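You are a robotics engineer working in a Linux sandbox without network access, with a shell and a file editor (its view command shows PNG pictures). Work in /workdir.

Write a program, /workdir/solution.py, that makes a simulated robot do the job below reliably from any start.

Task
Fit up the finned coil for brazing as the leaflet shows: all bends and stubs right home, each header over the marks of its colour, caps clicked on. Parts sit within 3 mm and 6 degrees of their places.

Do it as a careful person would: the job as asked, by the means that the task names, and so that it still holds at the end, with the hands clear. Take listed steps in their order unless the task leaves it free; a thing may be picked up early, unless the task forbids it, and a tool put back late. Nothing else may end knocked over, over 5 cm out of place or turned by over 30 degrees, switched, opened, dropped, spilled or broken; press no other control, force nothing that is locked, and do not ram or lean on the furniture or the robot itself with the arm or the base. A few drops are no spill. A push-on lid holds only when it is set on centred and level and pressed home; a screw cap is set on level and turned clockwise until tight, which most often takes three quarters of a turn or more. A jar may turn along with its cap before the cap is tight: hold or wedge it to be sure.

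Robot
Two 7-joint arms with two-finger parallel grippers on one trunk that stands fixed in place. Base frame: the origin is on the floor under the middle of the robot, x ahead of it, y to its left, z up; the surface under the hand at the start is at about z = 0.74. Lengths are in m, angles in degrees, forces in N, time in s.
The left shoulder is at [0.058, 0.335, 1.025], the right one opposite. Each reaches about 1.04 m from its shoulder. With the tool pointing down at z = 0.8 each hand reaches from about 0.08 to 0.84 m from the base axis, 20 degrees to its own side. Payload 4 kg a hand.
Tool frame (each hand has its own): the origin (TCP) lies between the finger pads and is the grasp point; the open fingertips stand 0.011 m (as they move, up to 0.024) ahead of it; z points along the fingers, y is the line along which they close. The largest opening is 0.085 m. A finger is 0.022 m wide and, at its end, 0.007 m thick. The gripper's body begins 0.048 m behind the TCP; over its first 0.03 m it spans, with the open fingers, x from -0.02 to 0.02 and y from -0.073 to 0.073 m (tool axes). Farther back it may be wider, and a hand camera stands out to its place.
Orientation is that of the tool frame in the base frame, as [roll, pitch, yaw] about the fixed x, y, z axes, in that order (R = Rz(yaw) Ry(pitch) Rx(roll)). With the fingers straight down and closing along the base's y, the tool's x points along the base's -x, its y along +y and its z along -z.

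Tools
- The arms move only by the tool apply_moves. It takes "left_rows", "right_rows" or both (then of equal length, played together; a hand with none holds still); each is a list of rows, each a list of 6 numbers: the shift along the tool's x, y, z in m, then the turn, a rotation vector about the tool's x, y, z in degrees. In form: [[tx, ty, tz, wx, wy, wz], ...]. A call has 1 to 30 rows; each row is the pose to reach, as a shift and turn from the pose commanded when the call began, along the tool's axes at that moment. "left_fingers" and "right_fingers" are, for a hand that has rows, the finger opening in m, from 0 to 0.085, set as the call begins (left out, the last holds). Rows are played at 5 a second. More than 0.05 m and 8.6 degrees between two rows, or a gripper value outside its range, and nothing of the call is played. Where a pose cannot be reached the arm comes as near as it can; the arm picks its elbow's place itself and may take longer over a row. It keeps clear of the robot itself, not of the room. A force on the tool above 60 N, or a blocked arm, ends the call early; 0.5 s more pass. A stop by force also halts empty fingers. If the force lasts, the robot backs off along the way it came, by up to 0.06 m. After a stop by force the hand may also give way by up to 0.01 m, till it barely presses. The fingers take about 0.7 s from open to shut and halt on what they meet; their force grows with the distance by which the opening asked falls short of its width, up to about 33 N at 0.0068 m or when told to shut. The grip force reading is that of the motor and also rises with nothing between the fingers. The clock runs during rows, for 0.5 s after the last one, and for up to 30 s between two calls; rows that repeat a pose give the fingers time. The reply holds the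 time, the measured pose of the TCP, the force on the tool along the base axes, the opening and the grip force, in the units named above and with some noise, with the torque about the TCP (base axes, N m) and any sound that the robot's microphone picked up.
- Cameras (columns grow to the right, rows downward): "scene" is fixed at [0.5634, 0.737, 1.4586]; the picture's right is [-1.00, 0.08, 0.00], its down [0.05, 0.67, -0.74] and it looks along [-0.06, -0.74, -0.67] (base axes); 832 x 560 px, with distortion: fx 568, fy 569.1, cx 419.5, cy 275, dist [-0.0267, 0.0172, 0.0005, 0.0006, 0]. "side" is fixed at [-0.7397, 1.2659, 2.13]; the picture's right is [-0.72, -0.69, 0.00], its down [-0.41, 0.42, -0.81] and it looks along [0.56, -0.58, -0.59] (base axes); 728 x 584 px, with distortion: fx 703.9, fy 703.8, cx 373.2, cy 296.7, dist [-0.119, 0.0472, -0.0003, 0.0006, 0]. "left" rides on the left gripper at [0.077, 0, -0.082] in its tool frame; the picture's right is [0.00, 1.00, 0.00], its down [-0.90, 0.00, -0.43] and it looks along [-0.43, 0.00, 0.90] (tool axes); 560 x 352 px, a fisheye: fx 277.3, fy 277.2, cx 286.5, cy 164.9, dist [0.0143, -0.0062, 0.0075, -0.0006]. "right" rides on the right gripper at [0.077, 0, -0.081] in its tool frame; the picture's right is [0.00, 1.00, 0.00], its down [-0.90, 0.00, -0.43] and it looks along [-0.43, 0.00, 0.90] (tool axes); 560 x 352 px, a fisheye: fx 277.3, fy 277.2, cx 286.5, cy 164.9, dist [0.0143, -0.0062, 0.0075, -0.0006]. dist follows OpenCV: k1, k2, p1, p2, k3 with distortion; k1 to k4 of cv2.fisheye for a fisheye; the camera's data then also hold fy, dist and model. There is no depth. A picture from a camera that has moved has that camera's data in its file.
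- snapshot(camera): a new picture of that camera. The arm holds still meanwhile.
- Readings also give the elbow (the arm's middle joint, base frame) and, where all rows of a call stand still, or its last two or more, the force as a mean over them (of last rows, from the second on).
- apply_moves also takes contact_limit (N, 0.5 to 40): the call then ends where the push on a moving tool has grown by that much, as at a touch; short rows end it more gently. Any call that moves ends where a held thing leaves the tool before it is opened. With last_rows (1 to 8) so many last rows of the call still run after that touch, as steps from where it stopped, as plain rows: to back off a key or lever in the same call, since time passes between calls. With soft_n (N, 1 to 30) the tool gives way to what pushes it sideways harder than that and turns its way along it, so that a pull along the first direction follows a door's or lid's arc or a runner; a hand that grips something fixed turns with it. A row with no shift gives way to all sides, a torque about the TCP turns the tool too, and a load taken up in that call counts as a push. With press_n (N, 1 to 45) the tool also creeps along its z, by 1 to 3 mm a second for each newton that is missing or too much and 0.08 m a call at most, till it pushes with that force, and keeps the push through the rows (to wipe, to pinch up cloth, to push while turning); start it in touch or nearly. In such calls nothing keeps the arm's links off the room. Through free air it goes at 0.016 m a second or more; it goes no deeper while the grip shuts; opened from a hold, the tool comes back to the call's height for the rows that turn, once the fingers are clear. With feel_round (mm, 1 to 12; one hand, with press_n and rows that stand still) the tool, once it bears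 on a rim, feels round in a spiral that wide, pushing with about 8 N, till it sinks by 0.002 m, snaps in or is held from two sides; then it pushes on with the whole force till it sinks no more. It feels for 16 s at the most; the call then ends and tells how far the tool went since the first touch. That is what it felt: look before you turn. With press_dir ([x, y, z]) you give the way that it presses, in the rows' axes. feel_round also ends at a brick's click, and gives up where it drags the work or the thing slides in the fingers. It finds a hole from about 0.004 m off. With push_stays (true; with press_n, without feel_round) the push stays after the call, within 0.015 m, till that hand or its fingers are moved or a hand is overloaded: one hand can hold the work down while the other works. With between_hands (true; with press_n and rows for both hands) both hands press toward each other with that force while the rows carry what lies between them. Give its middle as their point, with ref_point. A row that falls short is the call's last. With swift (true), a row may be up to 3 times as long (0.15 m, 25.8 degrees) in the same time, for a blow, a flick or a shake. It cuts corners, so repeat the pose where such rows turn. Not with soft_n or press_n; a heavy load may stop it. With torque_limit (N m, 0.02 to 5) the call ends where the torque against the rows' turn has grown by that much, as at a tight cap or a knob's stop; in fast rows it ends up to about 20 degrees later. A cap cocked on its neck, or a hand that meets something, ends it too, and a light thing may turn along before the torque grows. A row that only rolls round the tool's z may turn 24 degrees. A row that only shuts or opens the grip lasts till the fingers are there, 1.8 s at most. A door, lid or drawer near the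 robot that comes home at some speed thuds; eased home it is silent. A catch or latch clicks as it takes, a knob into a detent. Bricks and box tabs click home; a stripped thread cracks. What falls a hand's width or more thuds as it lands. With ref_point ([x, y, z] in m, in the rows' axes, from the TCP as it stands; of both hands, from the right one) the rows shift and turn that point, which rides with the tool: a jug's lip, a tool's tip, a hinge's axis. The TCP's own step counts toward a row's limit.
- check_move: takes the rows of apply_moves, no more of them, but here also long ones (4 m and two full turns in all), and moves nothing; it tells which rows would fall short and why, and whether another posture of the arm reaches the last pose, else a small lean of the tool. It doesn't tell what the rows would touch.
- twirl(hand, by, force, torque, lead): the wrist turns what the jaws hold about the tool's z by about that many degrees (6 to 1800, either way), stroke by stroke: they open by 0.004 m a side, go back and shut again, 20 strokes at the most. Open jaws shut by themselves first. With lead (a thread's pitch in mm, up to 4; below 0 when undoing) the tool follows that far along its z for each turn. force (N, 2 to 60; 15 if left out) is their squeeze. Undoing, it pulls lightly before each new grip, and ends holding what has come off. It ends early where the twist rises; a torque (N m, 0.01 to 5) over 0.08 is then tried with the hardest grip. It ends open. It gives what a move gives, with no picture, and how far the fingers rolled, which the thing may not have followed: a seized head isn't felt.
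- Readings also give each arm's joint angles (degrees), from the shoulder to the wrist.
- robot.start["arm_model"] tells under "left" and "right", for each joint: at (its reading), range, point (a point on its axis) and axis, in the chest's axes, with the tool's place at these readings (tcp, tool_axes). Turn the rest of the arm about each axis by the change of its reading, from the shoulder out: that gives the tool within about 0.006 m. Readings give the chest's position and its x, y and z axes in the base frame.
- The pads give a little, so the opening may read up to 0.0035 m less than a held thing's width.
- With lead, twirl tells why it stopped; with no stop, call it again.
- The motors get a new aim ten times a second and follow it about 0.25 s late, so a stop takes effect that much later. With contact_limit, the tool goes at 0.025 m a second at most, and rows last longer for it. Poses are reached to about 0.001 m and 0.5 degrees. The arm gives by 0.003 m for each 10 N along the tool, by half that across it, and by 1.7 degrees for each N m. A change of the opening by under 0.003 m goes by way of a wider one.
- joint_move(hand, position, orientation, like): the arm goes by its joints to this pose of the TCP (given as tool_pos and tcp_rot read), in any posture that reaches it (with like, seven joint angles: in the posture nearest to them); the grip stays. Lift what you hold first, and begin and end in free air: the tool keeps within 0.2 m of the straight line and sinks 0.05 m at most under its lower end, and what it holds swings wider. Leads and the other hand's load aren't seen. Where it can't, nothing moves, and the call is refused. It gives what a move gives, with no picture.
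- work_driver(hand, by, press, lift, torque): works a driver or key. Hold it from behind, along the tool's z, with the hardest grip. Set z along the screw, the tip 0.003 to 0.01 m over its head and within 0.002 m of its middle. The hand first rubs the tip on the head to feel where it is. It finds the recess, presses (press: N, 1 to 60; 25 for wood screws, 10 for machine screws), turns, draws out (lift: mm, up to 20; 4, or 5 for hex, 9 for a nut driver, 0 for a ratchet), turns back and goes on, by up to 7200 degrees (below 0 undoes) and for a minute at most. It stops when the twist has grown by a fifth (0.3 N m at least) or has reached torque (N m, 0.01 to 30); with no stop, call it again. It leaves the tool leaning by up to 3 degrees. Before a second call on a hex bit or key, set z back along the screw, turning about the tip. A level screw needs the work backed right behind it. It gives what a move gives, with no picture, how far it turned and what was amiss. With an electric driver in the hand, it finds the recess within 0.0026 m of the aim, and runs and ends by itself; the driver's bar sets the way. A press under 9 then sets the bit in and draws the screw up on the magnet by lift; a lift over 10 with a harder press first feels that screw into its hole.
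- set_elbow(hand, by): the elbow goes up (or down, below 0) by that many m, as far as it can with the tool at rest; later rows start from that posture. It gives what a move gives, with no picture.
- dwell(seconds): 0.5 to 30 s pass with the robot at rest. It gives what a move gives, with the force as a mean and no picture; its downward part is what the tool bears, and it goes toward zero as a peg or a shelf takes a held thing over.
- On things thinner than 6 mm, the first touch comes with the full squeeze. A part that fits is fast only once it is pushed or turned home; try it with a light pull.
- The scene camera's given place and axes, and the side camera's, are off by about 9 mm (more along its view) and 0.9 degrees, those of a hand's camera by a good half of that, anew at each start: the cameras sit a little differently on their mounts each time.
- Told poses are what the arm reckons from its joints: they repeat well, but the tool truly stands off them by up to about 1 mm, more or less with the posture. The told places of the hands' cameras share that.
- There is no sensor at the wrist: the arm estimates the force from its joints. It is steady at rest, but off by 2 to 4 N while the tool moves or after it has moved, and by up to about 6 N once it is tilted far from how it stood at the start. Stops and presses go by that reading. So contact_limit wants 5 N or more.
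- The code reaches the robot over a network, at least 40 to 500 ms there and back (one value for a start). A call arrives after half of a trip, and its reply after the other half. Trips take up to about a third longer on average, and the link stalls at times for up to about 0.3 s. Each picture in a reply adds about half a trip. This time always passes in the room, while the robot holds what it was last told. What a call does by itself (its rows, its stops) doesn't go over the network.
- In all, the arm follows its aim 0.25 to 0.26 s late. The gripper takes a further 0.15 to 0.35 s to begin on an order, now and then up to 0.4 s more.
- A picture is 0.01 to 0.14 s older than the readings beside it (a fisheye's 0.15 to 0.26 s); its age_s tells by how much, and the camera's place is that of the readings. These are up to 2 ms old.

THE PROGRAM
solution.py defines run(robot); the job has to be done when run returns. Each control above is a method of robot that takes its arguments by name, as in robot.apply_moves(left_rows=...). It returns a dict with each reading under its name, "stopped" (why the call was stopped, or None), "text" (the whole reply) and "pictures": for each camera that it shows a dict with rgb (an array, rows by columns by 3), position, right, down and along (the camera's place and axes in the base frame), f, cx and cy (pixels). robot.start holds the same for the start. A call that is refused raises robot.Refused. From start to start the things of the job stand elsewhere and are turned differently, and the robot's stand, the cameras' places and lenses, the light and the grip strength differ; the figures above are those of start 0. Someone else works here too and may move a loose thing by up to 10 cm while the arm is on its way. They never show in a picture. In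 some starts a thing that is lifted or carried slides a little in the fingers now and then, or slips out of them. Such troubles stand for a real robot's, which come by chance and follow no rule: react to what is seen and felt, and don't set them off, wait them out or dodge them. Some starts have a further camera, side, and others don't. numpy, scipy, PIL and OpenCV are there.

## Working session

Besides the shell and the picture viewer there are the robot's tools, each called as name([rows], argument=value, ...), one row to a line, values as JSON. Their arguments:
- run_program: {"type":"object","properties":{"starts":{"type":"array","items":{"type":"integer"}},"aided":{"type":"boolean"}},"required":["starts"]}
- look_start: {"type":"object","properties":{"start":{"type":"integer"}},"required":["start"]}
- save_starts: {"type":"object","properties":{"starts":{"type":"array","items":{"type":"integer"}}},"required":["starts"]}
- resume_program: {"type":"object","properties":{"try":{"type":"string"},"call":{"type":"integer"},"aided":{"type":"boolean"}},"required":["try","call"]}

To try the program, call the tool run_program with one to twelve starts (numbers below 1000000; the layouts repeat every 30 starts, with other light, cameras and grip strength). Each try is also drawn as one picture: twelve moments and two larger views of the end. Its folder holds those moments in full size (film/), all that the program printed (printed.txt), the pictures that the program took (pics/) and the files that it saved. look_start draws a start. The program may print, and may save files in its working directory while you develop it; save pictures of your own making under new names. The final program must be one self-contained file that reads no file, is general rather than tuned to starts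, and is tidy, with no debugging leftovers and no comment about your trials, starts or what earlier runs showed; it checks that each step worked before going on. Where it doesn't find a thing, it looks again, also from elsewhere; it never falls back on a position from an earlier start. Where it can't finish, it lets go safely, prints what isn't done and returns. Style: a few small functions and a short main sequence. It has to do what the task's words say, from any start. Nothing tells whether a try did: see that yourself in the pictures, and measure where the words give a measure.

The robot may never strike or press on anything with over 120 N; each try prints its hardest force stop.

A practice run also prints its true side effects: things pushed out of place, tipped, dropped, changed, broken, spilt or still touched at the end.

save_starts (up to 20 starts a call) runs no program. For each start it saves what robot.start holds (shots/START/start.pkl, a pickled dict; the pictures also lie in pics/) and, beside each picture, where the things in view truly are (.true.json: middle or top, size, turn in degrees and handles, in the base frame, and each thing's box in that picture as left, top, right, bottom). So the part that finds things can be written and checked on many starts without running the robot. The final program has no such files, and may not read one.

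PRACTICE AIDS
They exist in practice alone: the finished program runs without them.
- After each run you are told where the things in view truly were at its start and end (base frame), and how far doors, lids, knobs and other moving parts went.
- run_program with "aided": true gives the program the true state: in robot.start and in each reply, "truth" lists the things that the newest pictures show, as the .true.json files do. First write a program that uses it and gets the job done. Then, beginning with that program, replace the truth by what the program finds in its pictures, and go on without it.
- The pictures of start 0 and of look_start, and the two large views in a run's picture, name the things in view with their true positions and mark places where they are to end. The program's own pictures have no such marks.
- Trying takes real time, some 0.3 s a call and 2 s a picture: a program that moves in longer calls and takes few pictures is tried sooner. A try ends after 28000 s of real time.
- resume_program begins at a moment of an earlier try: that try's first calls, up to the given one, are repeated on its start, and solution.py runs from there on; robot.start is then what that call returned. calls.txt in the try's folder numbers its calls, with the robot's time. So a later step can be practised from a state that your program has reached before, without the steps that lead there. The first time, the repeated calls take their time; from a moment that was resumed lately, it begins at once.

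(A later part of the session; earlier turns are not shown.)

```bash
cd /workdir; cat src/e_arm.py src/f_plan.py
```

```text
# ---------------------------------------------------------------- moving

HOVER = 0.055


class Trouble(Exception):
    """Something isn't as expected; spot is where to look."""

    def __init__(self, message, spot=None):
        super().__init__(message)
        self.spot = spot


class Terrain:
    """How high things stand over each cell of the bench, widened by a small and by a generous margin."""
    LOW, CELL, SHAPE = np.array([0.0, -0.9]), 0.002, (600, 900)

    def __init__(self, ground, solids=()):
        self.heights = ground.copy()
        for points in solids:
            np.maximum.at(self.heights, self.cells(points), np.float32(points[:, 2]))
        self.tight, self.loose = (cv2.dilate(self.heights, cv2.getStructuringElement(cv2.MORPH_ELLIPSE, (n, n))) for n in (5, 13))

    @classmethod
    def cells(cls, points):
        cells = np.clip(((points[..., :2] - cls.LOW) / cls.CELL).round().astype(int), 0, np.subtract(cls.SHAPE, 1))
        return cells[..., 0], cells[..., 1]

    def clearances(self, poses, points):
        """How far points that ride on each pose stay over things, with the small and with the generous margin."""
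        points = carry(poses, points)
        return [(points[..., 2] - heights[self.cells(points)]).min(-1) for heights in (self.tight, self.loose)]


def downwards(x, y, z, heading):
    """The tool pose with the fingers straight down."""
    return frame((x, y, z)) @ turn('z', heading) @ DOWN


class Arm:
    """One arm. It travels by its joints with the elbow up, which keeps the elbow off the wall."""
    UPPER, FORE, HAND = 0.4208, 0.3143, 0.31

    def __init__(self, robot, name, side):
        self.robot, self.name, self.side = robot, name, side
        self.shoulder, self.rest = np.array([0.058, 0.335 * side, 1.025]), downwards(0.28, 0.36 * side, 1.1, 120 * side)
        self.mount, self.gain, self.load, self.clicked = np.zeros(6), np.ones(3), None, False
        self.read(robot.start)

    def read(self, reply):
        """Takes in a reply. Returns whether its call was stopped."""
        self.pose = frame(reply[f'{self.name}_tool_pos']) @ turn('xyz', reply[f'{self.name}_tcp_rot'])
        self.opening = reply[f'{self.name}_grip_width']
        self.clicked |= 'snap' in str(reply.get('heard'))
        return bool(reply['stopped'])

    def play(self, poses, fingers=None, **options):
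        if fingers is not None:
            options[f'{self.name}_fingers'] = float(fingers)
        rows = [(untwist(np.linalg.inv(self.pose) @ pose) * np.repeat((1, 180 / np.pi), 3)).tolist() for pose in poses]
        return self.read(self.robot.apply_moves(**{f'{self.name}_rows': rows}, **options))

    def move(self, pose, step=0.035, **options):
        """Goes to the pose in a straight line."""
        way = np.r_[pose[:3, 3] - self.pose[:3, 3], untwist(pose @ np.linalg.inv(self.pose))[3:]]
        count = min(int(max(np.linalg.norm(way[:3]) / step, np.linalg.norm(way[3:]) / np.radians(7.5))) + 1, 30)
        return self.play([nudged(self.pose, way * (i + 1) / count) for i in range(count)], **options)

    def settle(self, pose):
        """Goes to a pose close by as exactly as it can."""
        for _ in range(4):
            if self.move(pose) or (abs(untwist(np.linalg.inv(pose) @ self.pose)) < np.repeat((0.0005, 0.007), 3)).all():
                return

    def hop(self, pose):
        """Goes to the pose by the joints."""
        like = np.insert(self.joints(pose) * (-self.side, 1, 1, self.side, 1, self.side), 2, 0)
        angles = Rotation.from_matrix(pose[:3, :3]).as_euler('xyz', degrees=True)
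        return self.read(self.robot.joint_move(hand=self.name, position=pose[:3, 3].tolist(), orientation=angles.tolist(), like=like.tolist()))

    def grip(self, opening):
        self.play([self.pose], opening)

    def release(self):
        """Opens, backs away along the fingers and rises."""
        self.grip(min(self.opening + GAP, 0.085))
        self.load, back = None, self.pose @ frame(-0.015 * UP)
        self.play([back, back, raised(back, 0.02), raised(back, 0.04)])

    def lower(self, pose, force):
        """Comes straight down towards the pose until it bears on something. Returns how high over the pose that is."""
        if self.pose[2, 3] < pose[2, 3] + 0.04:
            self.move(raised(self.pose, pose[2, 3] + 0.04 - self.pose[2, 3]), 0.01)
        self.settle(raised(pose, 0.04))
        self.move(raised(pose, -0.015), 0.003, contact_limit=force)
        return self.pose[2, 3] - pose[2, 3]

    def look(self):
        return View(self.robot.snapshot(camera=self.name)['pictures'][self.name], self.pose, self.opening, self.mount, self.gain)

    def joints(self, poses):
        """For each tool pose: the shoulder's swing and lift, the elbow's fold, and the wrist's sway, bend and roll."""
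        x, y, z = np.moveaxis(poses[..., :3, 3] - self.HAND * poses[..., :3, 2] - self.shoulder, -1, 0)
        fold = np.arccos(np.clip((x * x + y * y + z * z - self.UPPER ** 2 - self.FORE ** 2) / (2 * self.UPPER * self.FORE), -1, 1))
        swing = np.arctan2(y, x)
        lift = np.arctan2(np.hypot(x, y), z) - np.arctan2(self.FORE * np.sin(fold), self.UPPER + self.FORE * np.cos(fold))
        hinge = np.stack([-np.sin(swing), np.cos(swing), 0 * swing], -1)
        forearm = np.cross(hinge, UP) * np.sin(lift + fold)[..., None] + UP * np.cos(lift + fold)[..., None]
        wrist = np.stack([np.cross(hinge, forearm), hinge, forearm], -2) @ poses[..., :3, :3]
        sway, roll = np.arctan2(wrist[..., 1, 2], wrist[..., 0, 2]), np.arctan2(-wrist[..., 2, 1], wrist[..., 2, 0])
        return np.degrees(np.stack([swing, lift, fold, sway, np.arccos(np.clip(wrist[..., 2, 2], -1, 1)), roll], -1))

    def tool_pose(self, swing, lift, fold, sway, bend, roll):
        return (frame(self.shoulder) @ turn('ZY', (swing, lift)) @ frame(self.UPPER * UP) @ turn('y', fold) @ frame(self.FORE * UP)
                @ turn('ZYZ', (sway, bend, roll + 180)) @ frame(self.HAND * UP))

    def strain(self, poses, slack=0):
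        """What it costs the arm to take each pose; infinite where it can't. slack widens its joints' ranges."""
        angles = self.joints(poses)
        apart = np.linalg.norm(poses[..., :2, 3] - 0.15 * poses[..., :2, 2] - self.rest[:2, 3] * (1, -1), axis=-1) > 0.24
        able = apart & ((angles + slack > (-90, -15, 19, -100, 15, -166)) & (angles - slack < (90, 90, 139, 100, 111, 166))).all(-1)
        cost = 1.5 * ramp(angles[..., 2], 50, 19) + 2 * ramp(abs(angles[..., 5]), 120, 166) + ramp(abs(angles[..., 3]), 30, 100)
        return np.where(able, cost + 12 * ramp(poses[..., 2, 2], -0.65, -0.3), np.inf)

    def route(self, goal, terrain, points):
        """Stations that lead over everything, from above the tool to above the goal; None if there are none.

        Where the plain way is out of reach, it passes closer to things, by shorter hops, and then with the arm drawn in.
        """
        start, end = self.joints(self.pose), self.joints(goal)
        for margin, stride, pull in ((1, 4, 0), (1, 4, 0.4), (0, 1, 0), (0, 1, 0.4), (0, 1, 0.8)):
            hops = int(((abs(end - start) / (3, 3, 4, 5, 5, 15)).max() + 10 * pull) / stride) + 1
            along = np.linspace(0, 1, hops * stride + 1)[:, None]
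            angles = start + (end - start) * along
            angles[:, 1:5] += ((10, 95, 0, 75) - angles[:, 1:5]) * pull * np.sin(np.pi * along)
            poses = np.array([self.tool_pose(*row) for row in angles])
            need = ndimage.maximum_filter1d(poses[:, 2, 3] + 0.03 - terrain.clearances(poses, points)[margin], 2 * stride + 1)
            poses[:, 2, 3] = np.maximum(poses[:, 2, 3], np.minimum(np.maximum.accumulate(need), np.maximum.accumulate(need[::-1])[::-1]))
            if np.isfinite(self.strain(poses[1:], 4)).all() and self.joints(poses[0])[2] > 10:
                return poses[::stride]
        return None

    def travel(self, goal, terrain, opening=None):
        """Lifts, goes over everything and comes down to the goal."""
        points = gripper_points(round(max(self.opening, opening or 0), 3))
        stations = self.route(goal, terrain, np.r_[points, carry(self.load.pose, self.load.kind.skin[::3])] if self.load else points)
        if stations is None:
            raise Trouble(f'the {self.name} arm has no clear way')
        stopped = self.move(stations[0], fingers=opening) or any(map(self.hop, stations[1:])) or self.move(goal)
        if stopped or np.linalg.norm(self.pose[:3, 3] - goal[:3, 3]) > 0.015:
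            raise Trouble(f'the {self.name} arm was held up, or lost its load', self.pose[:2, 3])


# ---------------------------------------------------------------- planning

Move = collections.namedtuple('Move', 'cost arm part start grasp width goal direct')


def tool_costs(arms, tools, width, terrain):
    """What it costs each arm to come down to each tool pose with open fingers; infinite where it can't."""
    costs = np.array([arm.strain(tools) + arm.strain(raised(tools, HOVER)) for arm in arms])
    able = np.isfinite(costs).any(0)
    tight, loose = terrain.clearances(tools[able], gripper_points(round(width + GAP, 3)))
    costs[:, able] += np.where(tight > -0.003, 12 * ramp(-tight, -0.001, 0.003) + 3 * (loose < 0), np.inf)
    return costs


def plan(arms, part, goal, terrain, stops=(), whim=0):
    """The first move of the cheapest way to the goal, which may set the part down at stops to grip it anew."""
    kind, poses = part.kind, np.array([part.pose, goal, *stops])[:, None] @ part.kind.twins
    costs = np.stack([tool_costs(arms, poses @ grasp, width, terrain) + cost + whim * np.random.random()
                      for grasp, width, cost in zip(kind.grasps, kind.widths, kind.costs)], 1).transpose(2, 0, 1, 3)
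    legs = costs.min(3)[:, None] + costs.min(3) + 8
    total, ahead = dijkstra(legs.min((2, 3)), indices=1, return_predecessors=True)
    if np.isinf(total[0]):
        return Move(np.inf, *[None] * 7)
    arm, grasp = np.unravel_index(legs[0, ahead[0]].argmin(), legs.shape[2:])
    start, end = (poses[i, costs[i, arm, grasp].argmin()] for i in (0, ahead[0]))
    return Move(total[0], arms[arm], part, start, kind.grasps[grasp], kind.widths[grasp], end, ahead[0] == 1)
```

```bash
cd /workdir; cat src/g_job.py src/z_dev.py; cat off.py; cat build.sh
```

```text
# ---------------------------------------------------------------- the job

# Where the right hand looks from (x, y, heading); the left one mirrors it.
SURVEY = ((0.25, -0.08, -60), (0.28, -0.28, -60), (0.45, -0.30, -60), (0.50, -0.05, -20), (0.60, -0.10, -120), (0.45, -0.30, -120),
          (0.65, -0.20, -150), (0.65, -0.30, -195), (0.55, 0.0, -210), (0.60, -0.30, -245), (0.45, -0.30, -270), (0.32, -0.15, -190))
PATIENCE = 6


def feel_in(arm, home):
    """Lowers the held part onto its seat. Returns whether it has sunk past the rims.

    A part that stops high may have missed or may have slid in the fingers, so the rims' height is then felt with the part itself.
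    """
    rims, height = SOCKET_DEPTH, arm.lower(home, 10)
    if height > SOCKET_DEPTH / 2:
        rims = max(height, arm.lower(home @ frame((0, 0.008, 0)), 8))
        arm.lower(home, 10)
    for reach in (6, 11, None):
        if arm.pose[2, 3] < home[2, 3] + rims - SOCKET_DEPTH / 2 or arm.clicked:
            return True
        if reach:
            arm.play([arm.pose] * 4, press_n=12, press_dir=(-arm.pose[2, :3]).tolist(), feel_round=reach)
    return False


class Job:
    """What is known of the bench, and the steps that work on it."""

    def __init__(self, robot):
        self.arms = Arm(robot, 'right', -1), Arm(robot, 'left', 1)
        self.ground, self.wall = np.full(Terrain.SHAPE, 1.0, np.float32), -0.45
        self.coil, self.boxes, self.bare = None, [], np.zeros((0, 2))
        self.loose, self.filled, self.troubles = [], [], 0

    def parts(self, but=None):
        return [Part(seat.kind, self.coil @ seat.pose) for seat in self.filled] + [part for part in self.loose if part is not but]

    def terrain(self, but=None):
        if self.coil is None:
            return Terrain(self.ground)
        return Terrain(self.ground, [carry(self.coil, COIL_TOP)] + [carry(part.pose, part.kind.skin) for part in self.parts(but)])

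    def stand_by(self):
        """Takes both arms from wherever they stand, high over the bench, to their resting places."""
        for arm in self.arms:
            arm.move(raised(arm.pose, 1.12 - arm.pose[2, 3]))
            arm.hop(arm.rest)

    def park(self, but=None):
        for arm in self.arms:
            if arm is not but and np.linalg.norm(arm.pose - arm.rest) > 0.05:
                arm.travel(arm.rest, self.terrain(), 0.085)

    def look_from(self, arm, choices):
        """Yields a view for each list of poses, from the first of them that the arm can take."""
        self.park(but=arm)
        terrain = self.terrain()
        for poses in map(np.array, choices):
            poses[:, 2, 3] += np.maximum(0, 0.03 - terrain.clearances(poses, gripper_points(0.085))[1])
            for pose in poses[np.isfinite(arm.strain(poses, 3)) & (poses[:, 2, 3] < 1.1)][:1]:
                arm.travel(pose, terrain, 0.085)
                yield arm.look()

    def look_round(self, spot, height):
        """Views of a point from all sides."""
        leans = sorted(itertools.product((0, -15, 15, -30, 30), repeat=2), key=np.linalg.norm)
        return list(self.look_from(self.arms[int(spot[1] > 0)], [
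            [frame((*spot, height)) @ turn('xy', lean) @ downwards(0, 0, 0.11, heading) @ frame((0.03, 0, 0)) @ turn('y', -10) for lean in leans]
            for heading in range(36, 360, 72)]))

    def survey(self, spot=None):
        """Looks over the whole bench, and closely at the spot, and finds everything anew."""
        views = []
        if self.coil is None:
            self.stand_by()
        for arm in self.arms:
            places = (SURVEY + np.random.uniform(-1, 1, (len(SURVEY), 3)) * (0.02, 0.02, 10) * min(self.troubles, 2))
            views += self.look_from(arm, [[downwards(x, y, 1.05, heading)] for x, y, heading in places * (1, -arm.side, -arm.side)])
        if spot is not None:
            views += self.look_round(spot, RIMS)
        self.find_work(views)
        views = [view.past(self.boxes) for view in views]
        self.filled = [seat for seat in self.filled if self.is_home(views, seat)]
        self.loose = []
        wanted = collections.Counter(seat.kind for seat in SEATS if seat not in self.filled)
        for area, floors in ((AREA, BENCH_FLOORS), (self.coil[:2, 3] + ((-0.2,), (0.2,)), COIL_FLOORS)):
            if wanted.total():
                self.loose += find_parts([view.past(parts=self.parts()) for view in views], wanted, area, floors)
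        for part in self.loose:
            part.sure = part.pose[2, 2] > 0.9999 and part.kind.colour == COPPER
        self.map_ground([view.past(parts=self.parts()) for view in views])

    def find_work(self, views):
        coil = find_coil(views)
        if coil is None:
            raise Trouble('the coil is not in sight')
        if self.coil is None:
            calibrate(views, coil)
        self.coil = fit(close_to(views, coil[:2, 3], 0.3), assembly(*self.filled), coil, FLAT, (8, 6, 4, 3, 3))[0]
        self.boxes = [(self.coil, *COIL_BOX)]
        leaflet = find_leaflet([view.past(self.boxes) for view in views])
        if leaflet is None:
            raise Trouble('the leaflet is not in sight')
        self.boxes.append((leaflet, *LEAFLET_BOX))

    def map_ground(self, views):
        """Maps the trays, the leaflet, the wall that may stand beyond the outermost part, and bare spots of the bench."""
        trays, leaflet = list(find_trays(views)), carry(self.boxes[1][0], LEAFLET_ROOM)
        self.wall = min([self.wall] + [part.spot[1] - 0.075 for part in self.loose])
        wall = fill((0, -0.9, 2), (1.2, self.wall, 2), 0.0015)
        self.ground = Terrain(np.full(Terrain.SHAPE, BENCH, np.float32), [*trays, leaflet, wall]).heights
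        known = np.vstack([*trays, carry(self.coil, COIL_TOP), leaflet[leaflet[:, 2] < TRAY]])[:, :2]
        spots = fill(*AREA, 0.01)
        self.bare = spots[Delaunay(known[ConvexHull(known).vertices]).find_simplex(spots) >= 0]

    def stops(self, part):
        """Poses in which the part could rest on the three roomiest spots of the bench."""
        kind, spots = part.kind, []
        room = ndimage.distance_transform_edt(self.terrain(but=part).heights < BENCH + 0.001)[Terrain.cells(self.bare)] * Terrain.CELL
        while len(spots) < 3 and room.max() > np.linalg.norm((kind.skin - kind.heart)[:, :2], axis=1).max():
            spots.append(self.bare[room.argmax()])
            room[np.linalg.norm(self.bare - spots[-1], axis=1) < 0.12] = 0
        return [frame((*spot, 0)) @ kind.resting(lean, yaw, BENCH) for spot in spots for lean in kind.leans for yaw in range(0, 360, 45)]

    def is_home(self, views, seat):
        pose, others = self.coil @ seat.pose, assembly(*[other for other in self.filled if other is not seat])
        views = [view.among(others, self.coil) for view in close_to(views, pose[:2, 3], 0.3)]
        found, share = fit(views, seat.kind, pose, SEATED, (5, 3, 3))
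        return share > 0.35 and seat.kind.gap(pose, found) < 0.004

    def inspect(self, part):
        """Finds a loose part anew from close by."""
        height = carry(part.pose, part.kind.heart)[0, 2]
        views = [view.past(self.boxes, self.parts(but=part)) for view in self.look_round(part.spot, height)]
        floors = COIL_FLOORS if height > PLATE else BENCH_FLOORS
        found = list(find_parts(views, collections.Counter([part.kind]), part.spot + ((-0.08,), (0.08,)), floors))
        if not found:
            raise Trouble(f'a {part.kind.name} is not where it was', part.spot)
        part.pose, part.sure = found[0].pose, True
        if part.kind.colour != COPPER and shade(views, part, CAP_HEIGHT) < shade(views, part, 0):
            part.pose = part.pose @ frame(CAP_HEIGHT * UP) @ turn('y', 180)

    def choose(self, seat):
        """The next move that brings a part towards the seat."""
        goal, parts = self.coil @ seat.pose, [part for part in self.loose if part.kind is seat.kind]
        if not parts:
            raise Trouble(f'no loose {seat.kind.name} is in sight')
        part = min(parts, key=lambda part: plan(self.arms, part, goal, self.terrain(but=part)).cost)
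        if not part.sure:
            self.inspect(part)
        terrain, whim = self.terrain(but=part), min(self.troubles, 4)
        move = plan(self.arms, part, goal, terrain, whim=whim)
        if move.cost > 24:
            move = plan(self.arms, part, goal, terrain, self.stops(part), whim)
        if np.isinf(move.cost):
            raise Trouble(f'no grip leads the {part.kind.name} to its place', part.spot)
        return move

    def pick(self, move):
        """Takes the part up. Returns its pose in the tool's frame."""
        arm, part = move.arm, move.part
        self.park(but=arm)
        closing = (move.start @ move.grasp)[:3, 1]
        back = unit(UP - closing[2] * closing)
        arm.travel(frame(HOVER * back) @ move.start @ move.grasp, self.terrain(), move.width + GAP)
        pose, share = fit([arm.look().past(self.boxes, self.parts(but=part))], part.kind, move.start, NEAR, (8, 5, 3, 3))
        if share < 0.45 or part.kind.gap(pose, move.start) > 0.006:
            raise Trouble(f'a {part.kind.name} is not where it was', part.spot)
        arm.settle(frame(0.035 * back) @ pose @ move.grasp)
        arm.move(pose @ move.grasp, 0.005, contact_limit=8)
        arm.grip(0)
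        held = Part(part.kind, np.linalg.inv(arm.pose) @ pose)
        held.pose[1, 3] = np.linalg.inv(move.grasp)[1, 3]
        if abs(arm.opening - move.width) > 0.0035:
            raise Trouble(f'the fingers missed the {part.kind.name}', part.spot)
        if arm.move(raised(arm.pose, 0.016), 0.004, contact_limit=14):
            raise Trouble(f'the {part.kind.name} does not come up', part.spot)
        self.loose.remove(part)
        arm.load = held

    def present(self, move):
        """Carries the part over its goal. Returns the tool's pose at that goal."""
        arm, load = move.arm, move.arm.load
        tool = move.goal @ np.linalg.inv(load.pose)
        arm.travel(raised(tool, HOVER), self.terrain())
        if abs(arm.opening - move.width) > 0.0035:
            raise Trouble(f'the {load.kind.name} slipped out', move.goal[:2, 3])
        return tool

    def set_down(self, move):
        arm, load = move.arm, move.arm.load
        arm.lower(self.present(move), 6)
        self.loose.append(Part(load.kind, arm.pose @ load.pose))
        arm.release()

    def insert(self, move, seat):
        """Puts the held part into its seat and pushes it home."""
        arm, load, home = move.arm, move.arm.load, self.present(move)
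        view = arm.look().past(parts=[Part(load.kind, arm.pose @ load.pose)])
        coil, share = fit([view], assembly(*self.filled), self.coil, STEADY, (8, 5, 3, 3))
        if share < 0.3:
            raise Trouble('the coil is not where it was')
        home, arm.clicked = coil @ np.linalg.inv(self.coil) @ home, False
        if not feel_in(arm, home):
            raise Trouble(f'the {seat.kind.name} does not go in', home[:2, 3])
        for force in (20, 32):
            arm.move(raised(arm.pose, -force / 1000), 0.002, contact_limit=force)
            if seat.kind.colour == COPPER or arm.clicked:
                arm.release()
                return self.filled.append(seat)
        raise Trouble(f'the {seat.kind.name} does not click on', home[:2, 3])

    def fill(self, seat):
        for _ in range(4):
            move = self.choose(seat)
            self.pick(move)
            if move.direct:
                return self.insert(move, seat)
            self.set_down(move)
        raise Trouble(f'the {seat.kind.name} does not come to rest as it should')

    def let_go(self):
        """Sets down whatever a hand still holds, on a free spot."""
        for arm in self.arms:
            if arm.load and arm.opening > 0.005:
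                terrain, stops = self.terrain(), np.array(self.stops(arm.load))[:, None] @ arm.load.kind.twins
                tools = stops.reshape(-1, 4, 4) @ np.linalg.inv(arm.load.pose)
                tool = tools[(tool_costs([arm], tools, arm.opening, terrain)[0] + 5 * tools[:, 2, 2] - 5 * abs(stops[..., 2, 2].ravel())).argmin()]
                arm.travel(raised(tool, HOVER), terrain)
                arm.lower(tool, 6)
                self.loose.append(Part(arm.load.kind, arm.pose @ arm.load.pose))
            if arm.load or arm.opening < 0.03:
                arm.release()


def run(robot):
    job, spot = Job(robot), None
    while job.troubles < PATIENCE:
        try:
            job.let_go()
            job.survey(spot)
            seats, spot = [seat for seat in SEATS if seat not in job.filled], None
            if not seats:
                break
            for seat in seats:
                job.fill(seat)
        except (Trouble, robot.Refused) as trouble:
            print('Looking again:', trouble)
            spot, job.troubles = getattr(trouble, 'spot', None), job.troubles + 1
    for step in (job.let_go, job.park):
        with contextlib.suppress(Trouble, robot.Refused):
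            step()
    missing = collections.Counter(seat.kind.name for seat in SEATS if seat not in job.filled)
    print(f'Not fitted: {dict(missing)}' if missing else 'All parts are home.')


# ---- dev logging
import pickle as _pk, time as _time, traceback as _tb
np.set_printoptions(suppress=True,linewidth=200)
_LOG=[]; _EV=[]; _T0=_time.time(); _OUT=open('dev.txt','w')
def _p(*a): print(*a,file=_OUT,flush=True)
def _tag():
    return '/'.join(f.name for f in _tb.extract_stack() if f.name in ('survey','inspect','look_round','pick','present','insert','set_down','let_go','is_home','fill'))
_look=Arm.look
def _mylook(self):
    v=_look(self); v.n=len(_LOG); p=dict(v.lens); p['rgb']=cv2.imencode('.png',p['rgb'])[1]
    _LOG.append((_tag(),self.name,self.pose.copy(),self.opening,p,self.mount,self.gain)); return v
Arm.look=_mylook
_fit=fit
def fit(views,shape,pose,spread,*a,**k):
    P,sh=_fit(views,shape,pose,spread,*a,**k); t=_tag(); who=_tb.extract_stack()[-2].name
    if who in ('pick','present','insert','is_home','find_work'):
        d=np.r_[(P-pose)[:3,3]*1e3,np.degrees(untwist(P@np.linalg.inv(pose))[3:])]
        n=getattr(shape,'name','coil'); _EV.append((who,n,[v.n for v in views],pose,P,sh))
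        _p(f'   {who} {n} v{views[0].n if len(views)==1 else "*"} share {sh:.2f} d',np.round(d,1),f'gap {shape.gap(pose,P)*1e3:.1f}' if n!='coil' else '')
    return P,sh
_read=Arm.read
def _myread(self,r):
    out=_read(self,r); who=[f.name for f in _tb.extract_stack()]
    if r.get('stopped') and 'lower' not in who or r.get('heard') or who[-3] in('feel_in','grip') or who[-4]=='insert' and who[-3]=='move':
        _p('     ',r['time_s'],'/'.join(w for w in who if w in('pick','insert','set_down','let_go','feel_in','grip','release','settle','travel')),np.round(self.pose[:3,3],4),'F',r[self.name+'_ft_force'],'w',self.opening,(r.get('stopped') or '')[8:75],r.get('heard') or '')
    _ELB.append(r[self.name+'_elbow'][1]); _CALLS.append((r['time_s'],self.name,self.pose,r[self.name+'_joint angles'],r[self.name+'_elbow'],self.opening,_tag(),who[-2],r.get('truth'),(r[self.name+'_ft_force'],(r.get('stopped') or '')[:90])))
    return out
_ELB=[]; _CALLS=[]; _TRUTH={}
Arm.read=_myread
_choose=Job.choose
def _mychoose(self,seat):
    m=_choose(self,seat); st,en=[np.degrees(np.arccos(-(q@m.grasp)[2,2].clip(-1,1))) for q in (m.start,m.goal)]
    _p(f'seat {SEATS.index(seat)} {seat.kind.name} {m.arm.name} cost {m.cost:.1f} direct {m.direct} from',np.round(m.start[:3,3],4),f'lean {np.degrees(np.arccos(np.clip(m.start[2,2],-1,1))):.0f} tool lean {st:.0f}/{en:.0f} home z {(m.goal@m.grasp)[2,3]:.4f} real {_time.time()-_T0:.0f}')
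    return m
Job.choose=_mychoose
_survey=Job.survey
def _mysurvey(self,spot=None):
    n=len(_LOG); _survey(self,spot)
    _EV.append(('survey',list(range(n,len(_LOG))),self.coil,self.boxes,[(p.kind.name,p.pose) for p in self.loose],[SEATS.index(s) for s in self.filled]))
    _p(f'SURVEY v{n}-{len(_LOG)-1} filled {len(self.filled)} loose {len(self.loose)} real {_time.time()-_T0:.0f}',[(p.kind.name,np.round(p.pose[:3,3],3).tolist(),round(np.degrees(np.arccos(np.clip(p.pose[2,2],-1,1))))) for p in self.loose if p.pose[2,2]<.999 or len(self.loose)<4])
Job.survey=_mysurvey
_inspect=Job.inspect
def _myinspect(self,part):
    n=len(_LOG); P=part.pose; _inspect(self,part); _EV.append(('inspect',part.kind.name,list(range(n,len(_LOG))),P,part.pose,0))
    _p(f'   inspect {part.kind.name} v{n}-{len(_LOG)-1} lean',*[round(np.degrees(np.arccos(np.clip(q[2,2],-1,1)))) for q in (P,part.pose)],f'gap {part.kind.gap(P,part.pose)*1e3:.1f}')
Job.inspect=_myinspect
_shade=shade
def shade(views,cap,h):
    r=_shade(views,cap,h); _p(f'   shade {cap.kind.name} {h} {r:.2f}'); return r
_lower=Arm.lower
def _mylower(self,pose,force):
    h=_lower(self,pose,force); _p(f'   lower {_tag()} {h*1e3:.1f} off',np.round((self.pose-pose)[:2,3]*1e3,1)); return h
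Arm.lower=_mylower
_ti=Trouble.__init__
def _myti(self,m,spot=None): _ti(self,m,spot); _p('TROUBLE',m,spot,'after v',len(_LOG)-1)
Trouble.__init__=_myti
_run=run
def run(robot):
    _snap=robot.snapshot
    def snap(**k):
        r=_snap(**k); _TRUTH[len(_LOG)]=r.get('truth'); return r
    robot.snapshot=snap
    try: _run(robot)
    finally:
        _pk.dump((_LOG,_EV,_CALLS,_TRUTH),open('log.pkl','wb')); print(f'views {len(_LOG)} real {_time.time()-_T0:.0f} elbow {min(_ELB):.2f}')
import pickle,glob,sys,time,os
import numpy as np
from tools import truth,save
exec(''.join(open(f).read() for f in sorted(glob.glob('/workdir/src/[a-y]_*.py'))))
np.set_printoptions(precision=3,suppress=True,linewidth=220)
def survey(s):
    L=pickle.load(open(f'/workdir/sv/{s}.pkl','rb')); M={h:(np.zeros(6),np.ones(3)) for h in ('right','left')}
    return [View(p,T,w,*M[h]) for h,T,w,p in L],M
STARTS=sorted(int(os.path.basename(f)[:-4]) for f in glob.glob('/workdir/sv/*.pkl'))
def yaw(T): return np.degrees(np.arctan2(T[1,0],T[0,0]))
def calibrated(s):
    V,M=survey(s); f=f'/workdir/tmp/cal{s}.pkl'
    if not os.path.exists(f):
        T=find_coil(V); calibrate(V,T); T=fit(close_to(V,T[:2,3],.4),SOCKETS,T,FLAT)[0]; Lf=find_leaflet([v.past([(T,*COIL_BOX)]) for v in V]); pickle.dump((T,Lf,M),open(f,'wb'))
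        return V,T,Lf
    T,Lf,M0=pickle.load(open(f,'rb'))
    for h in M: M[h][0][:]=M0[h][0]; M[h][1][:]=M0[h][1]
    for v in V: v.develop()
    return V,T,Lf
def tilt(T): return np.degrees(np.arccos(np.clip(T[2,2],-1,1)))
def drawbox(im,v,T,lo,hi,col=(0,255,0),k=1):
    c=lattice(*zip(lo,hi))
    for a,b in itertools.combinations(c,2):
        if (a!=b).sum()==1:
            P=carry(T,np.linspace(a,b,20)); uv=v.pixels(P)
            cv2.polylines(im,[(uv*k).round().astype(np.int32)],False,col,1)
def drawshape(im,v,kind,T,col=(0,255,0),k=1,o=(0,0),screens=()):
    P=outline(v,kind,T,2)[0]
    if len(P):
        for q in (v.pixels(P)-o+.5)*k-.5: cv2.circle(im,tuple(q.round().astype(int)),0,col,-1)
def true_parts(s):
    out=[]
    for t in truth(s)[1:]:
        k=[k for k in KINDS if t['name'].startswith(k.name)]
        if k and t['tilt']==0:
            k=k[0]; out.append((k,frame(t['centre'])@turn('z',t['yaw'])@frame((0,0,-(0.031 if k is STUB else 0.027)))))
    return out
KN={k.name:k for k in KINDS}
def found(s): return [Part(KN[n],P) for n,P in pickle.load(open(f'/workdir/tmp/parts{s}.pkl','rb'))]
def crop(v,kind,P,size=200,what='rgb',draw=True,span=None):
    uv=v.pixels(carry(P,kind.skin)); c=(uv.max(0)+uv.min(0))/2; k=min(8,0.85*size/np.ptp(uv,axis=0).max()) if span is None else span
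    o=c-size/2/k
    src=np.clip(v.lens['rgb']*1.3,0,255).astype(np.uint8) if what=='rgb' else (np.clip(np.dstack([v.colours[...,0]+v.colours[...,1],v.colours[...,0]*.8,v.colours[...,2]]),0,1)*255).astype(np.uint8)
    im=cv2.warpAffine(src,np.array([[k,0,k*(.5-o[0])-.5],[0,k,k*(.5-o[1])-.5]]),(size,size),flags=cv2.INTER_CUBIC)
    if draw:
        X,n,off,w=outline(v,kind,P,3)
        for q,ww,of in zip((v.pixels(X)-o+.5)*k-.5,w,off): cv2.circle(im,tuple(q.round().astype(int)),0,(0,255,0) if ww>.5 and abs(of)<1.2 else (255,0,255),-1)
    return im
def bestviews(V,kind,P,n):
    c=carry(P,kind.heart)[0]
    V=[v for v in V if v.sees(carry(P,kind.skin[::20]))[0].mean()>.8]
    return sorted(V,key=lambda v:np.linalg.norm(v.camera[:3,3]-c))[:n]
def sheet(rows,name='a'):
    w=max(len(r) for r in rows); save(name,np.vstack([np.hstack(r+[r[0]*0]*(w-len(r))) for r in rows if r]))
def runlog(name):
    L,E=pickle.load(open(f'/workdir/runs/{name}/log.pkl','rb'))[:2]; V=[]
    class Lazy:
        def __len__(s): return len(L)
        def __getitem__(s,i):
            if isinstance(i,list): return [s[j] for j in i]
            tag,h,T,w,p,m,g=L[i]; p=dict(p); p['rgb']=cv2.imdecode(p['rgb'],1); v=View(p,T,w,m,g); v.tag=tag; v.name=h; return v
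    return Lazy(),E
#!/bin/bash
cat "$@" > /workdir/solution.py
```

```bash
cd /workdir; for s in 2 7 17; do echo == $s; grep -n "TROUBLE\|SURVEY\|inspect" runs/017_start$s/dev.txt | cut -c1-330; done; cat c17.py; cat c12.py; cat c14.py; cat tools.py | head -40
```

```text
== 2
2:SURVEY v0-23 filled 0 loose 20 real 196 [('stub', [0.609, -0.437, 0.748], 90)]
65:TROUBLE the left arm was held up, or lost its load [0.4942 0.2297] after v 40
76:SURVEY v41-69 filled 8 loose 12 real 613 [('stub', [0.609, -0.437, 0.748], 90), ('short bend', [0.467, 0.235, 0.754], 76)]
98:   inspect short bend v76-80 lean 76 78 gap 2.3
99:TROUBLE no grip leads the short bend to its place [0.42219331 0.23898023] after v 80
112:SURVEY v81-109 filled 11 loose 9 real 893 [('stub', [0.609, -0.436, 0.748], 90), ('short bend', [0.467, 0.235, 0.755], 78)]
113:   inspect short bend v110-114 lean 78 79 gap 1.3
114:TROUBLE no grip leads the short bend to its place [0.42228501 0.23924276] after v 114
127:SURVEY v115-143 filled 11 loose 9 real 1076 [('stub', [0.609, -0.436, 0.748], 90), ('short bend', [0.467, 0.236, 0.753], 76)]
128:   inspect short bend v144-148 lean 76 79 gap 3.0
129:TROUBLE no grip leads the short bend to its place [0.42219292 0.23900602] after v 148
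142:SURVEY v149-177 filled 11 loose 9 real 1294 [('stub', [0.608, -0.499, 0.748], 90), ('short bend', [0.467, 0.235, 0.755], 78)]
143:   inspect short bend v178-182 lean 78 79 gap 1.6
144:TROUBLE no grip leads the short bend to its place [0.42221256 0.23889323] after v 182
157:SURVEY v183-211 filled 11 loose 9 real 1515 [('stub', [0.609, -0.437, 0.747], 90), ('short bend', [0.467, 0.234, 0.754], 75)]
158:   inspect short bend v212-216 lean 75 78 gap 2.5
159:TROUBLE no grip leads the short bend to its place [0.42224784 0.23894476] after v 216
== 7
2:SURVEY v0-23 filled 0 loose 20 real 149 [('stub', [0.703, -0.382, 0.75], 90)]
108:   inspect stub v54-58 lean 90 90 gap 2.4
117:TROUBLE the right arm has no clear way None after v 60
118:TROUBLE the right arm has no clear way None after v 60
119:TROUBLE the right arm has no clear way None after v 60
120:TROUBLE the right arm has no clear way None after v 60
121:TROUBLE the right arm has no clear way None after v 60
122:TROUBLE the right arm has no clear way None after v 60
123:TROUBLE the right arm has no clear way None after v 60
== 17
2:SURVEY v0-23 filled 0 loose 20 real 162 []
135:   inspect red cap v60-64 lean 0 0 gap 0.7
143:   inspect red cap v66-70 lean 0 0 gap 2.3
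151:TROUBLE the right arm has no clear way None after v 72
172:SURVEY v73-96 filled 19 loose 1 real 918 [('blue cap', [0.436, -0.396, 0.76], 0)]
173:TROUBLE the right arm has no clear way None after v 96
194:SURVEY v97-120 filled 19 loose 1 real 1041 [('blue cap', [0.436, -0.396, 0.76], 0)]
195:TROUBLE the right arm has no clear way None after v 120
216:SURVEY v121-144 filled 19 loose 1 real 1169 [('blue cap', [0.437, -0.396, 0.76], 0)]
217:TROUBLE the right arm has no clear way None after v 144
238:SURVEY v145-168 filled 19 loose 1 real 1320 [('blue cap', [0.437, -0.396, 0.76], 0)]
239:TROUBLE the right arm has no clear way None after v 168
260:SURVEY v169-192 filled 19 loose 1 real 1470 [('blue cap', [0.437, -0.396, 0.761], 0)]
261:TROUBLE the right arm has no clear way None after v 192
from off import *
rows=[[]]
for a in sys.argv[1:]:
    name,i=a.split(':'); V,E=runlog(name); i=int(i); v=V[i]; im=np.clip(v.lens['rgb']*1.0,0,255).astype(np.uint8); im=cv2.resize(im,None,fx=1.4,fy=1.4,interpolation=cv2.INTER_CUBIC)
    for e in E:
        if e[0] in('pick','is_home','present') and e[2]==[i]:
            P=v.hand@e[3] if e[0]=='present' else e[3]; drawshape(im,v,KN[e[1]],P,k=1.4)
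    cv2.putText(im,a+' '+v.tag,(5,20),0,.6,(255,255,0),1)
    if len(rows[-1])==2: rows.append([])
    rows[-1].append(im)
sheet(rows)
from off import *
class R: start=__import__('tools').load(0)
for s in map(int,sys.argv[1:]) if sys.argv[1:] else STARTS:
    V,T,Lf=calibrated(s); J=Job(R); J.coil=T; J.boxes=[(T,*COIL_BOX),(Lf,*LEAFLET_BOX)]; J.loose=found(s); t0=time.time()
    J.map_ground([v.past(J.boxes,J.loose) for v in V]); J.inspect=lambda p:None; o=f'{s}:'
    for seat in SEATS:
        for i in range(4):
            try: m=J.choose(seat)
            except Trouble as e: o+=f' FAIL({e})'; J.loose.remove([p for p in J.loose if p.kind is seat.kind][0]); break
            a=m.arm; ter=J.terrain(); a.pose=a.rest; pts=gripper_points(m.width+GAP)
            r1=a.route(raised(m.start@m.grasp,HOVER),ter,pts); a.pose=m.start@m.grasp; J.loose.remove(m.part)
            r2=a.route(raised(m.goal@m.grasp,HOVER),J.terrain(),np.r_[pts,carry(np.linalg.inv(m.grasp),m.part.kind.skin)])
            l=[180-tilt(q@m.grasp) for q in (m.start,m.goal)]; r1,r2=r1 is not None,r2 is not None
            if m.cost>12 or not r1 or not r2: o+=f' {SEATS.index(seat)}{a.name[0]}:{m.cost:.0f}({l[0]:.0f}/{l[1]:.0f}){"" if m.direct else "R"}{"" if r1 else " NOROUTE1"}{"" if r2 else " NOROUTE2"}'
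            if m.direct: break
            J.loose.append(Part(seat.kind,m.goal))
        J.filled.append(seat)
    print(o,f'{time.time()-t0:.0f}s',flush=True)
from off import *
class R: start=__import__('tools').load(0)
def job(s):
    V,T,Lf=calibrated(s); J=Job(R); J.coil=T; J.boxes=[(T,*COIL_BOX),(Lf,*LEAFLET_BOX)]; J.loose=found(s)
    J.map_ground([v.past(J.boxes,J.loose) for v in V]); return J
ims=[]
for s in map(int,sys.argv[1:]):
    J=job(s)
    for p in J.loose:
        if tilt(p.pose)>50:
            k=p.kind; ter=J.terrain(but=p); tools=p.pose@k.twins[:,None]@k.grasps
            print(s,k.name,p.spot,'wall',round(J.wall,3),'spots',np.round(J.free_spots(p),2).tolist())
            for g in range(len(k.grasps)):
                tight=ter.clearances(tools[:,g],gripper_points(k.widths[g]+GAP))[0]; st=np.min([a.strain(tools[:,g])+a.strain(raised(tools[:,g],HOVER)) for a in J.arms],0)
                if tight.max()>-.006: print('    g',g,'lean',round(tilt(k.grasps[g]@DOWN)),'tight',round(tight.max()*1e3,1),'reachable tight',np.round(tight[np.isfinite(st)].max(initial=-1)*1e3,1))
    g=J.terrain().heights; im=cv2.cvtColor(np.clip((g[50:550,100:800]-.72)*1500,0,255).astype(np.uint8),cv2.COLOR_GRAY2RGB)
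    c=Terrain.cells(J.bare); im[np.clip(c[0]-50,0,499),np.clip(c[1]-100,0,699)]=(0,255,0); ims.append(im)
sheet([ims[i:i+2] for i in range(0,len(ims),2)])
import pickle, json, numpy as np, cv2
def load(s): return pickle.load(open(f'/workdir/shots/{s}/start.pkl','rb'))
def truth(s):
    out={}
    for c in ['scene','left','right','side']:
        try:
            for t in json.load(open(f'/workdir/shots/{s}/pics/000_{c}.true.json'))['things']:
                out[(t['name'],tuple(t['centre']))]=t
        except FileNotFoundError: pass
    return list(out.values())
def save(name,rgb,scale=1):
    im=cv2.resize(rgb,None,fx=scale,fy=scale,interpolation=cv2.INTER_CUBIC) if scale!=1 else rgb
    cv2.imwrite('/workdir/tmp/'+name+'.png',im[...,::-1] if im.ndim==3 else im)

def rays(p,uv):
    uv=np.asarray(uv,float).reshape(-1,1,2)
    K=np.array([[p['f'],0,p['cx']],[0,p['fy'],p['cy']],[0,0,1]])
    D=np.asarray(p['dist'],float)
    n=(cv2.fisheye.undistortPoints(uv,K,D) if p['model']=='fisheye' else cv2.undistortPoints(uv,K,D)).reshape(-1,2)
    R=np.array([p['right'],p['down'],p['along']])
    d=np.c_[n,np.ones(len(n))]@R
    return d/np.linalg.norm(d,axis=1,keepdims=True)
def onz(p,uv,z):
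    d=rays(p,uv); o=np.asarray(p['position'])
    return o+d*((z-o[2])/d[:,2])[:,None]
def proj(p,X):
    X=np.asarray(X,float); sh=X.shape[:-1]
    R=np.array([p['right'],p['down'],p['along']])
    c=(X.reshape(-1,3)-p['position'])@R.T
    k=p['dist']
    if p['model']=='fisheye':
        r=np.hypot(c[:,0],c[:,1])+1e-12; t=np.arctan2(r,c[:,2]); t2=t*t
        s=t*(1+t2*(k[0]+t2*(k[1]+t2*(k[2]+t2*k[3]))))/r
        x,y=c[:,0]*s,c[:,1]*s
    else:
        a,b=c[:,0]/c[:,2],c[:,1]/c[:,2]; r2=a*a+b*b; s=1+r2*(k[0]+r2*(k[1]+r2*k[4]))
        x=a*s+2*k[2]*a*b+k[3]*(r2+2*a*a); y=b*s+k[2]*(r2+2*b*b)+2*k[3]*a*b
    return np.stack([p['f']*x+p['cx'],p['fy']*y+p['cy']],-1).reshape(sh+(2,))
def loadpic(path):
    p=json.load(open(path.replace('.png','.json')))
```

```bash
cd /workdir; sed -n 55,66p runs/017_start2/dev.txt | cut -c1-250; python c17.py 017_start2:76 017_start2:77 017_start2:78 017_start2:80
```

```text
   pick short bend v38 share 0.94 d [-0.   0.7 -0.  -0.1 -0.1 -0.2] gap 0.8
      587.1 pick/grip [0.49   0.2754 0.8025] F [0.4, -0.4, 3.4] w 0.0151  
   insert coil v39 share 0.86 d [ 0.  -0.4 -0.  -0.   0.   0. ] 
   lower fill/insert 0.9 off [-0.6  0.3]
      609.5 insert [ 0.5602 -0.0089  0.8837] F [0.7, 0.5, 2.8] w 0.0151 in row 9 (left hand): the force on the tool changed by as much as w 
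      610.8 insert/release/grip [ 0.5604 -0.0083  0.8837] F [0.9, -0.3, 1.4] w 0.0355  
seat 8 short bend left cost 8.5 direct True from [0.4289 0.2818 0.7497] lean 0 tool lean 15/15 home z 0.8823 real 450
   pick short bend v40 share 0.95 d [-0.2  0.6 -0.  -0.  -0.1 -0.4] gap 0.8
      627.1 pick/grip [0.429  0.2842 0.8022] F [1.9, -1.0, 3.2] w 0.0151  
      632.5 insert/travel [0.4942 0.2297 0.9266] F [1.2, -0.3, 2.1] w 0.0 (left hand): the held thing left the tool; the commanded pose is no 
TROUBLE the left arm was held up, or lost its load [0.4942 0.2297] after v 40
      634.0 let_go/release/grip [0.4942 0.2297 0.9267] F [1.2, 0.1, 1.9] w 0.0199  
```

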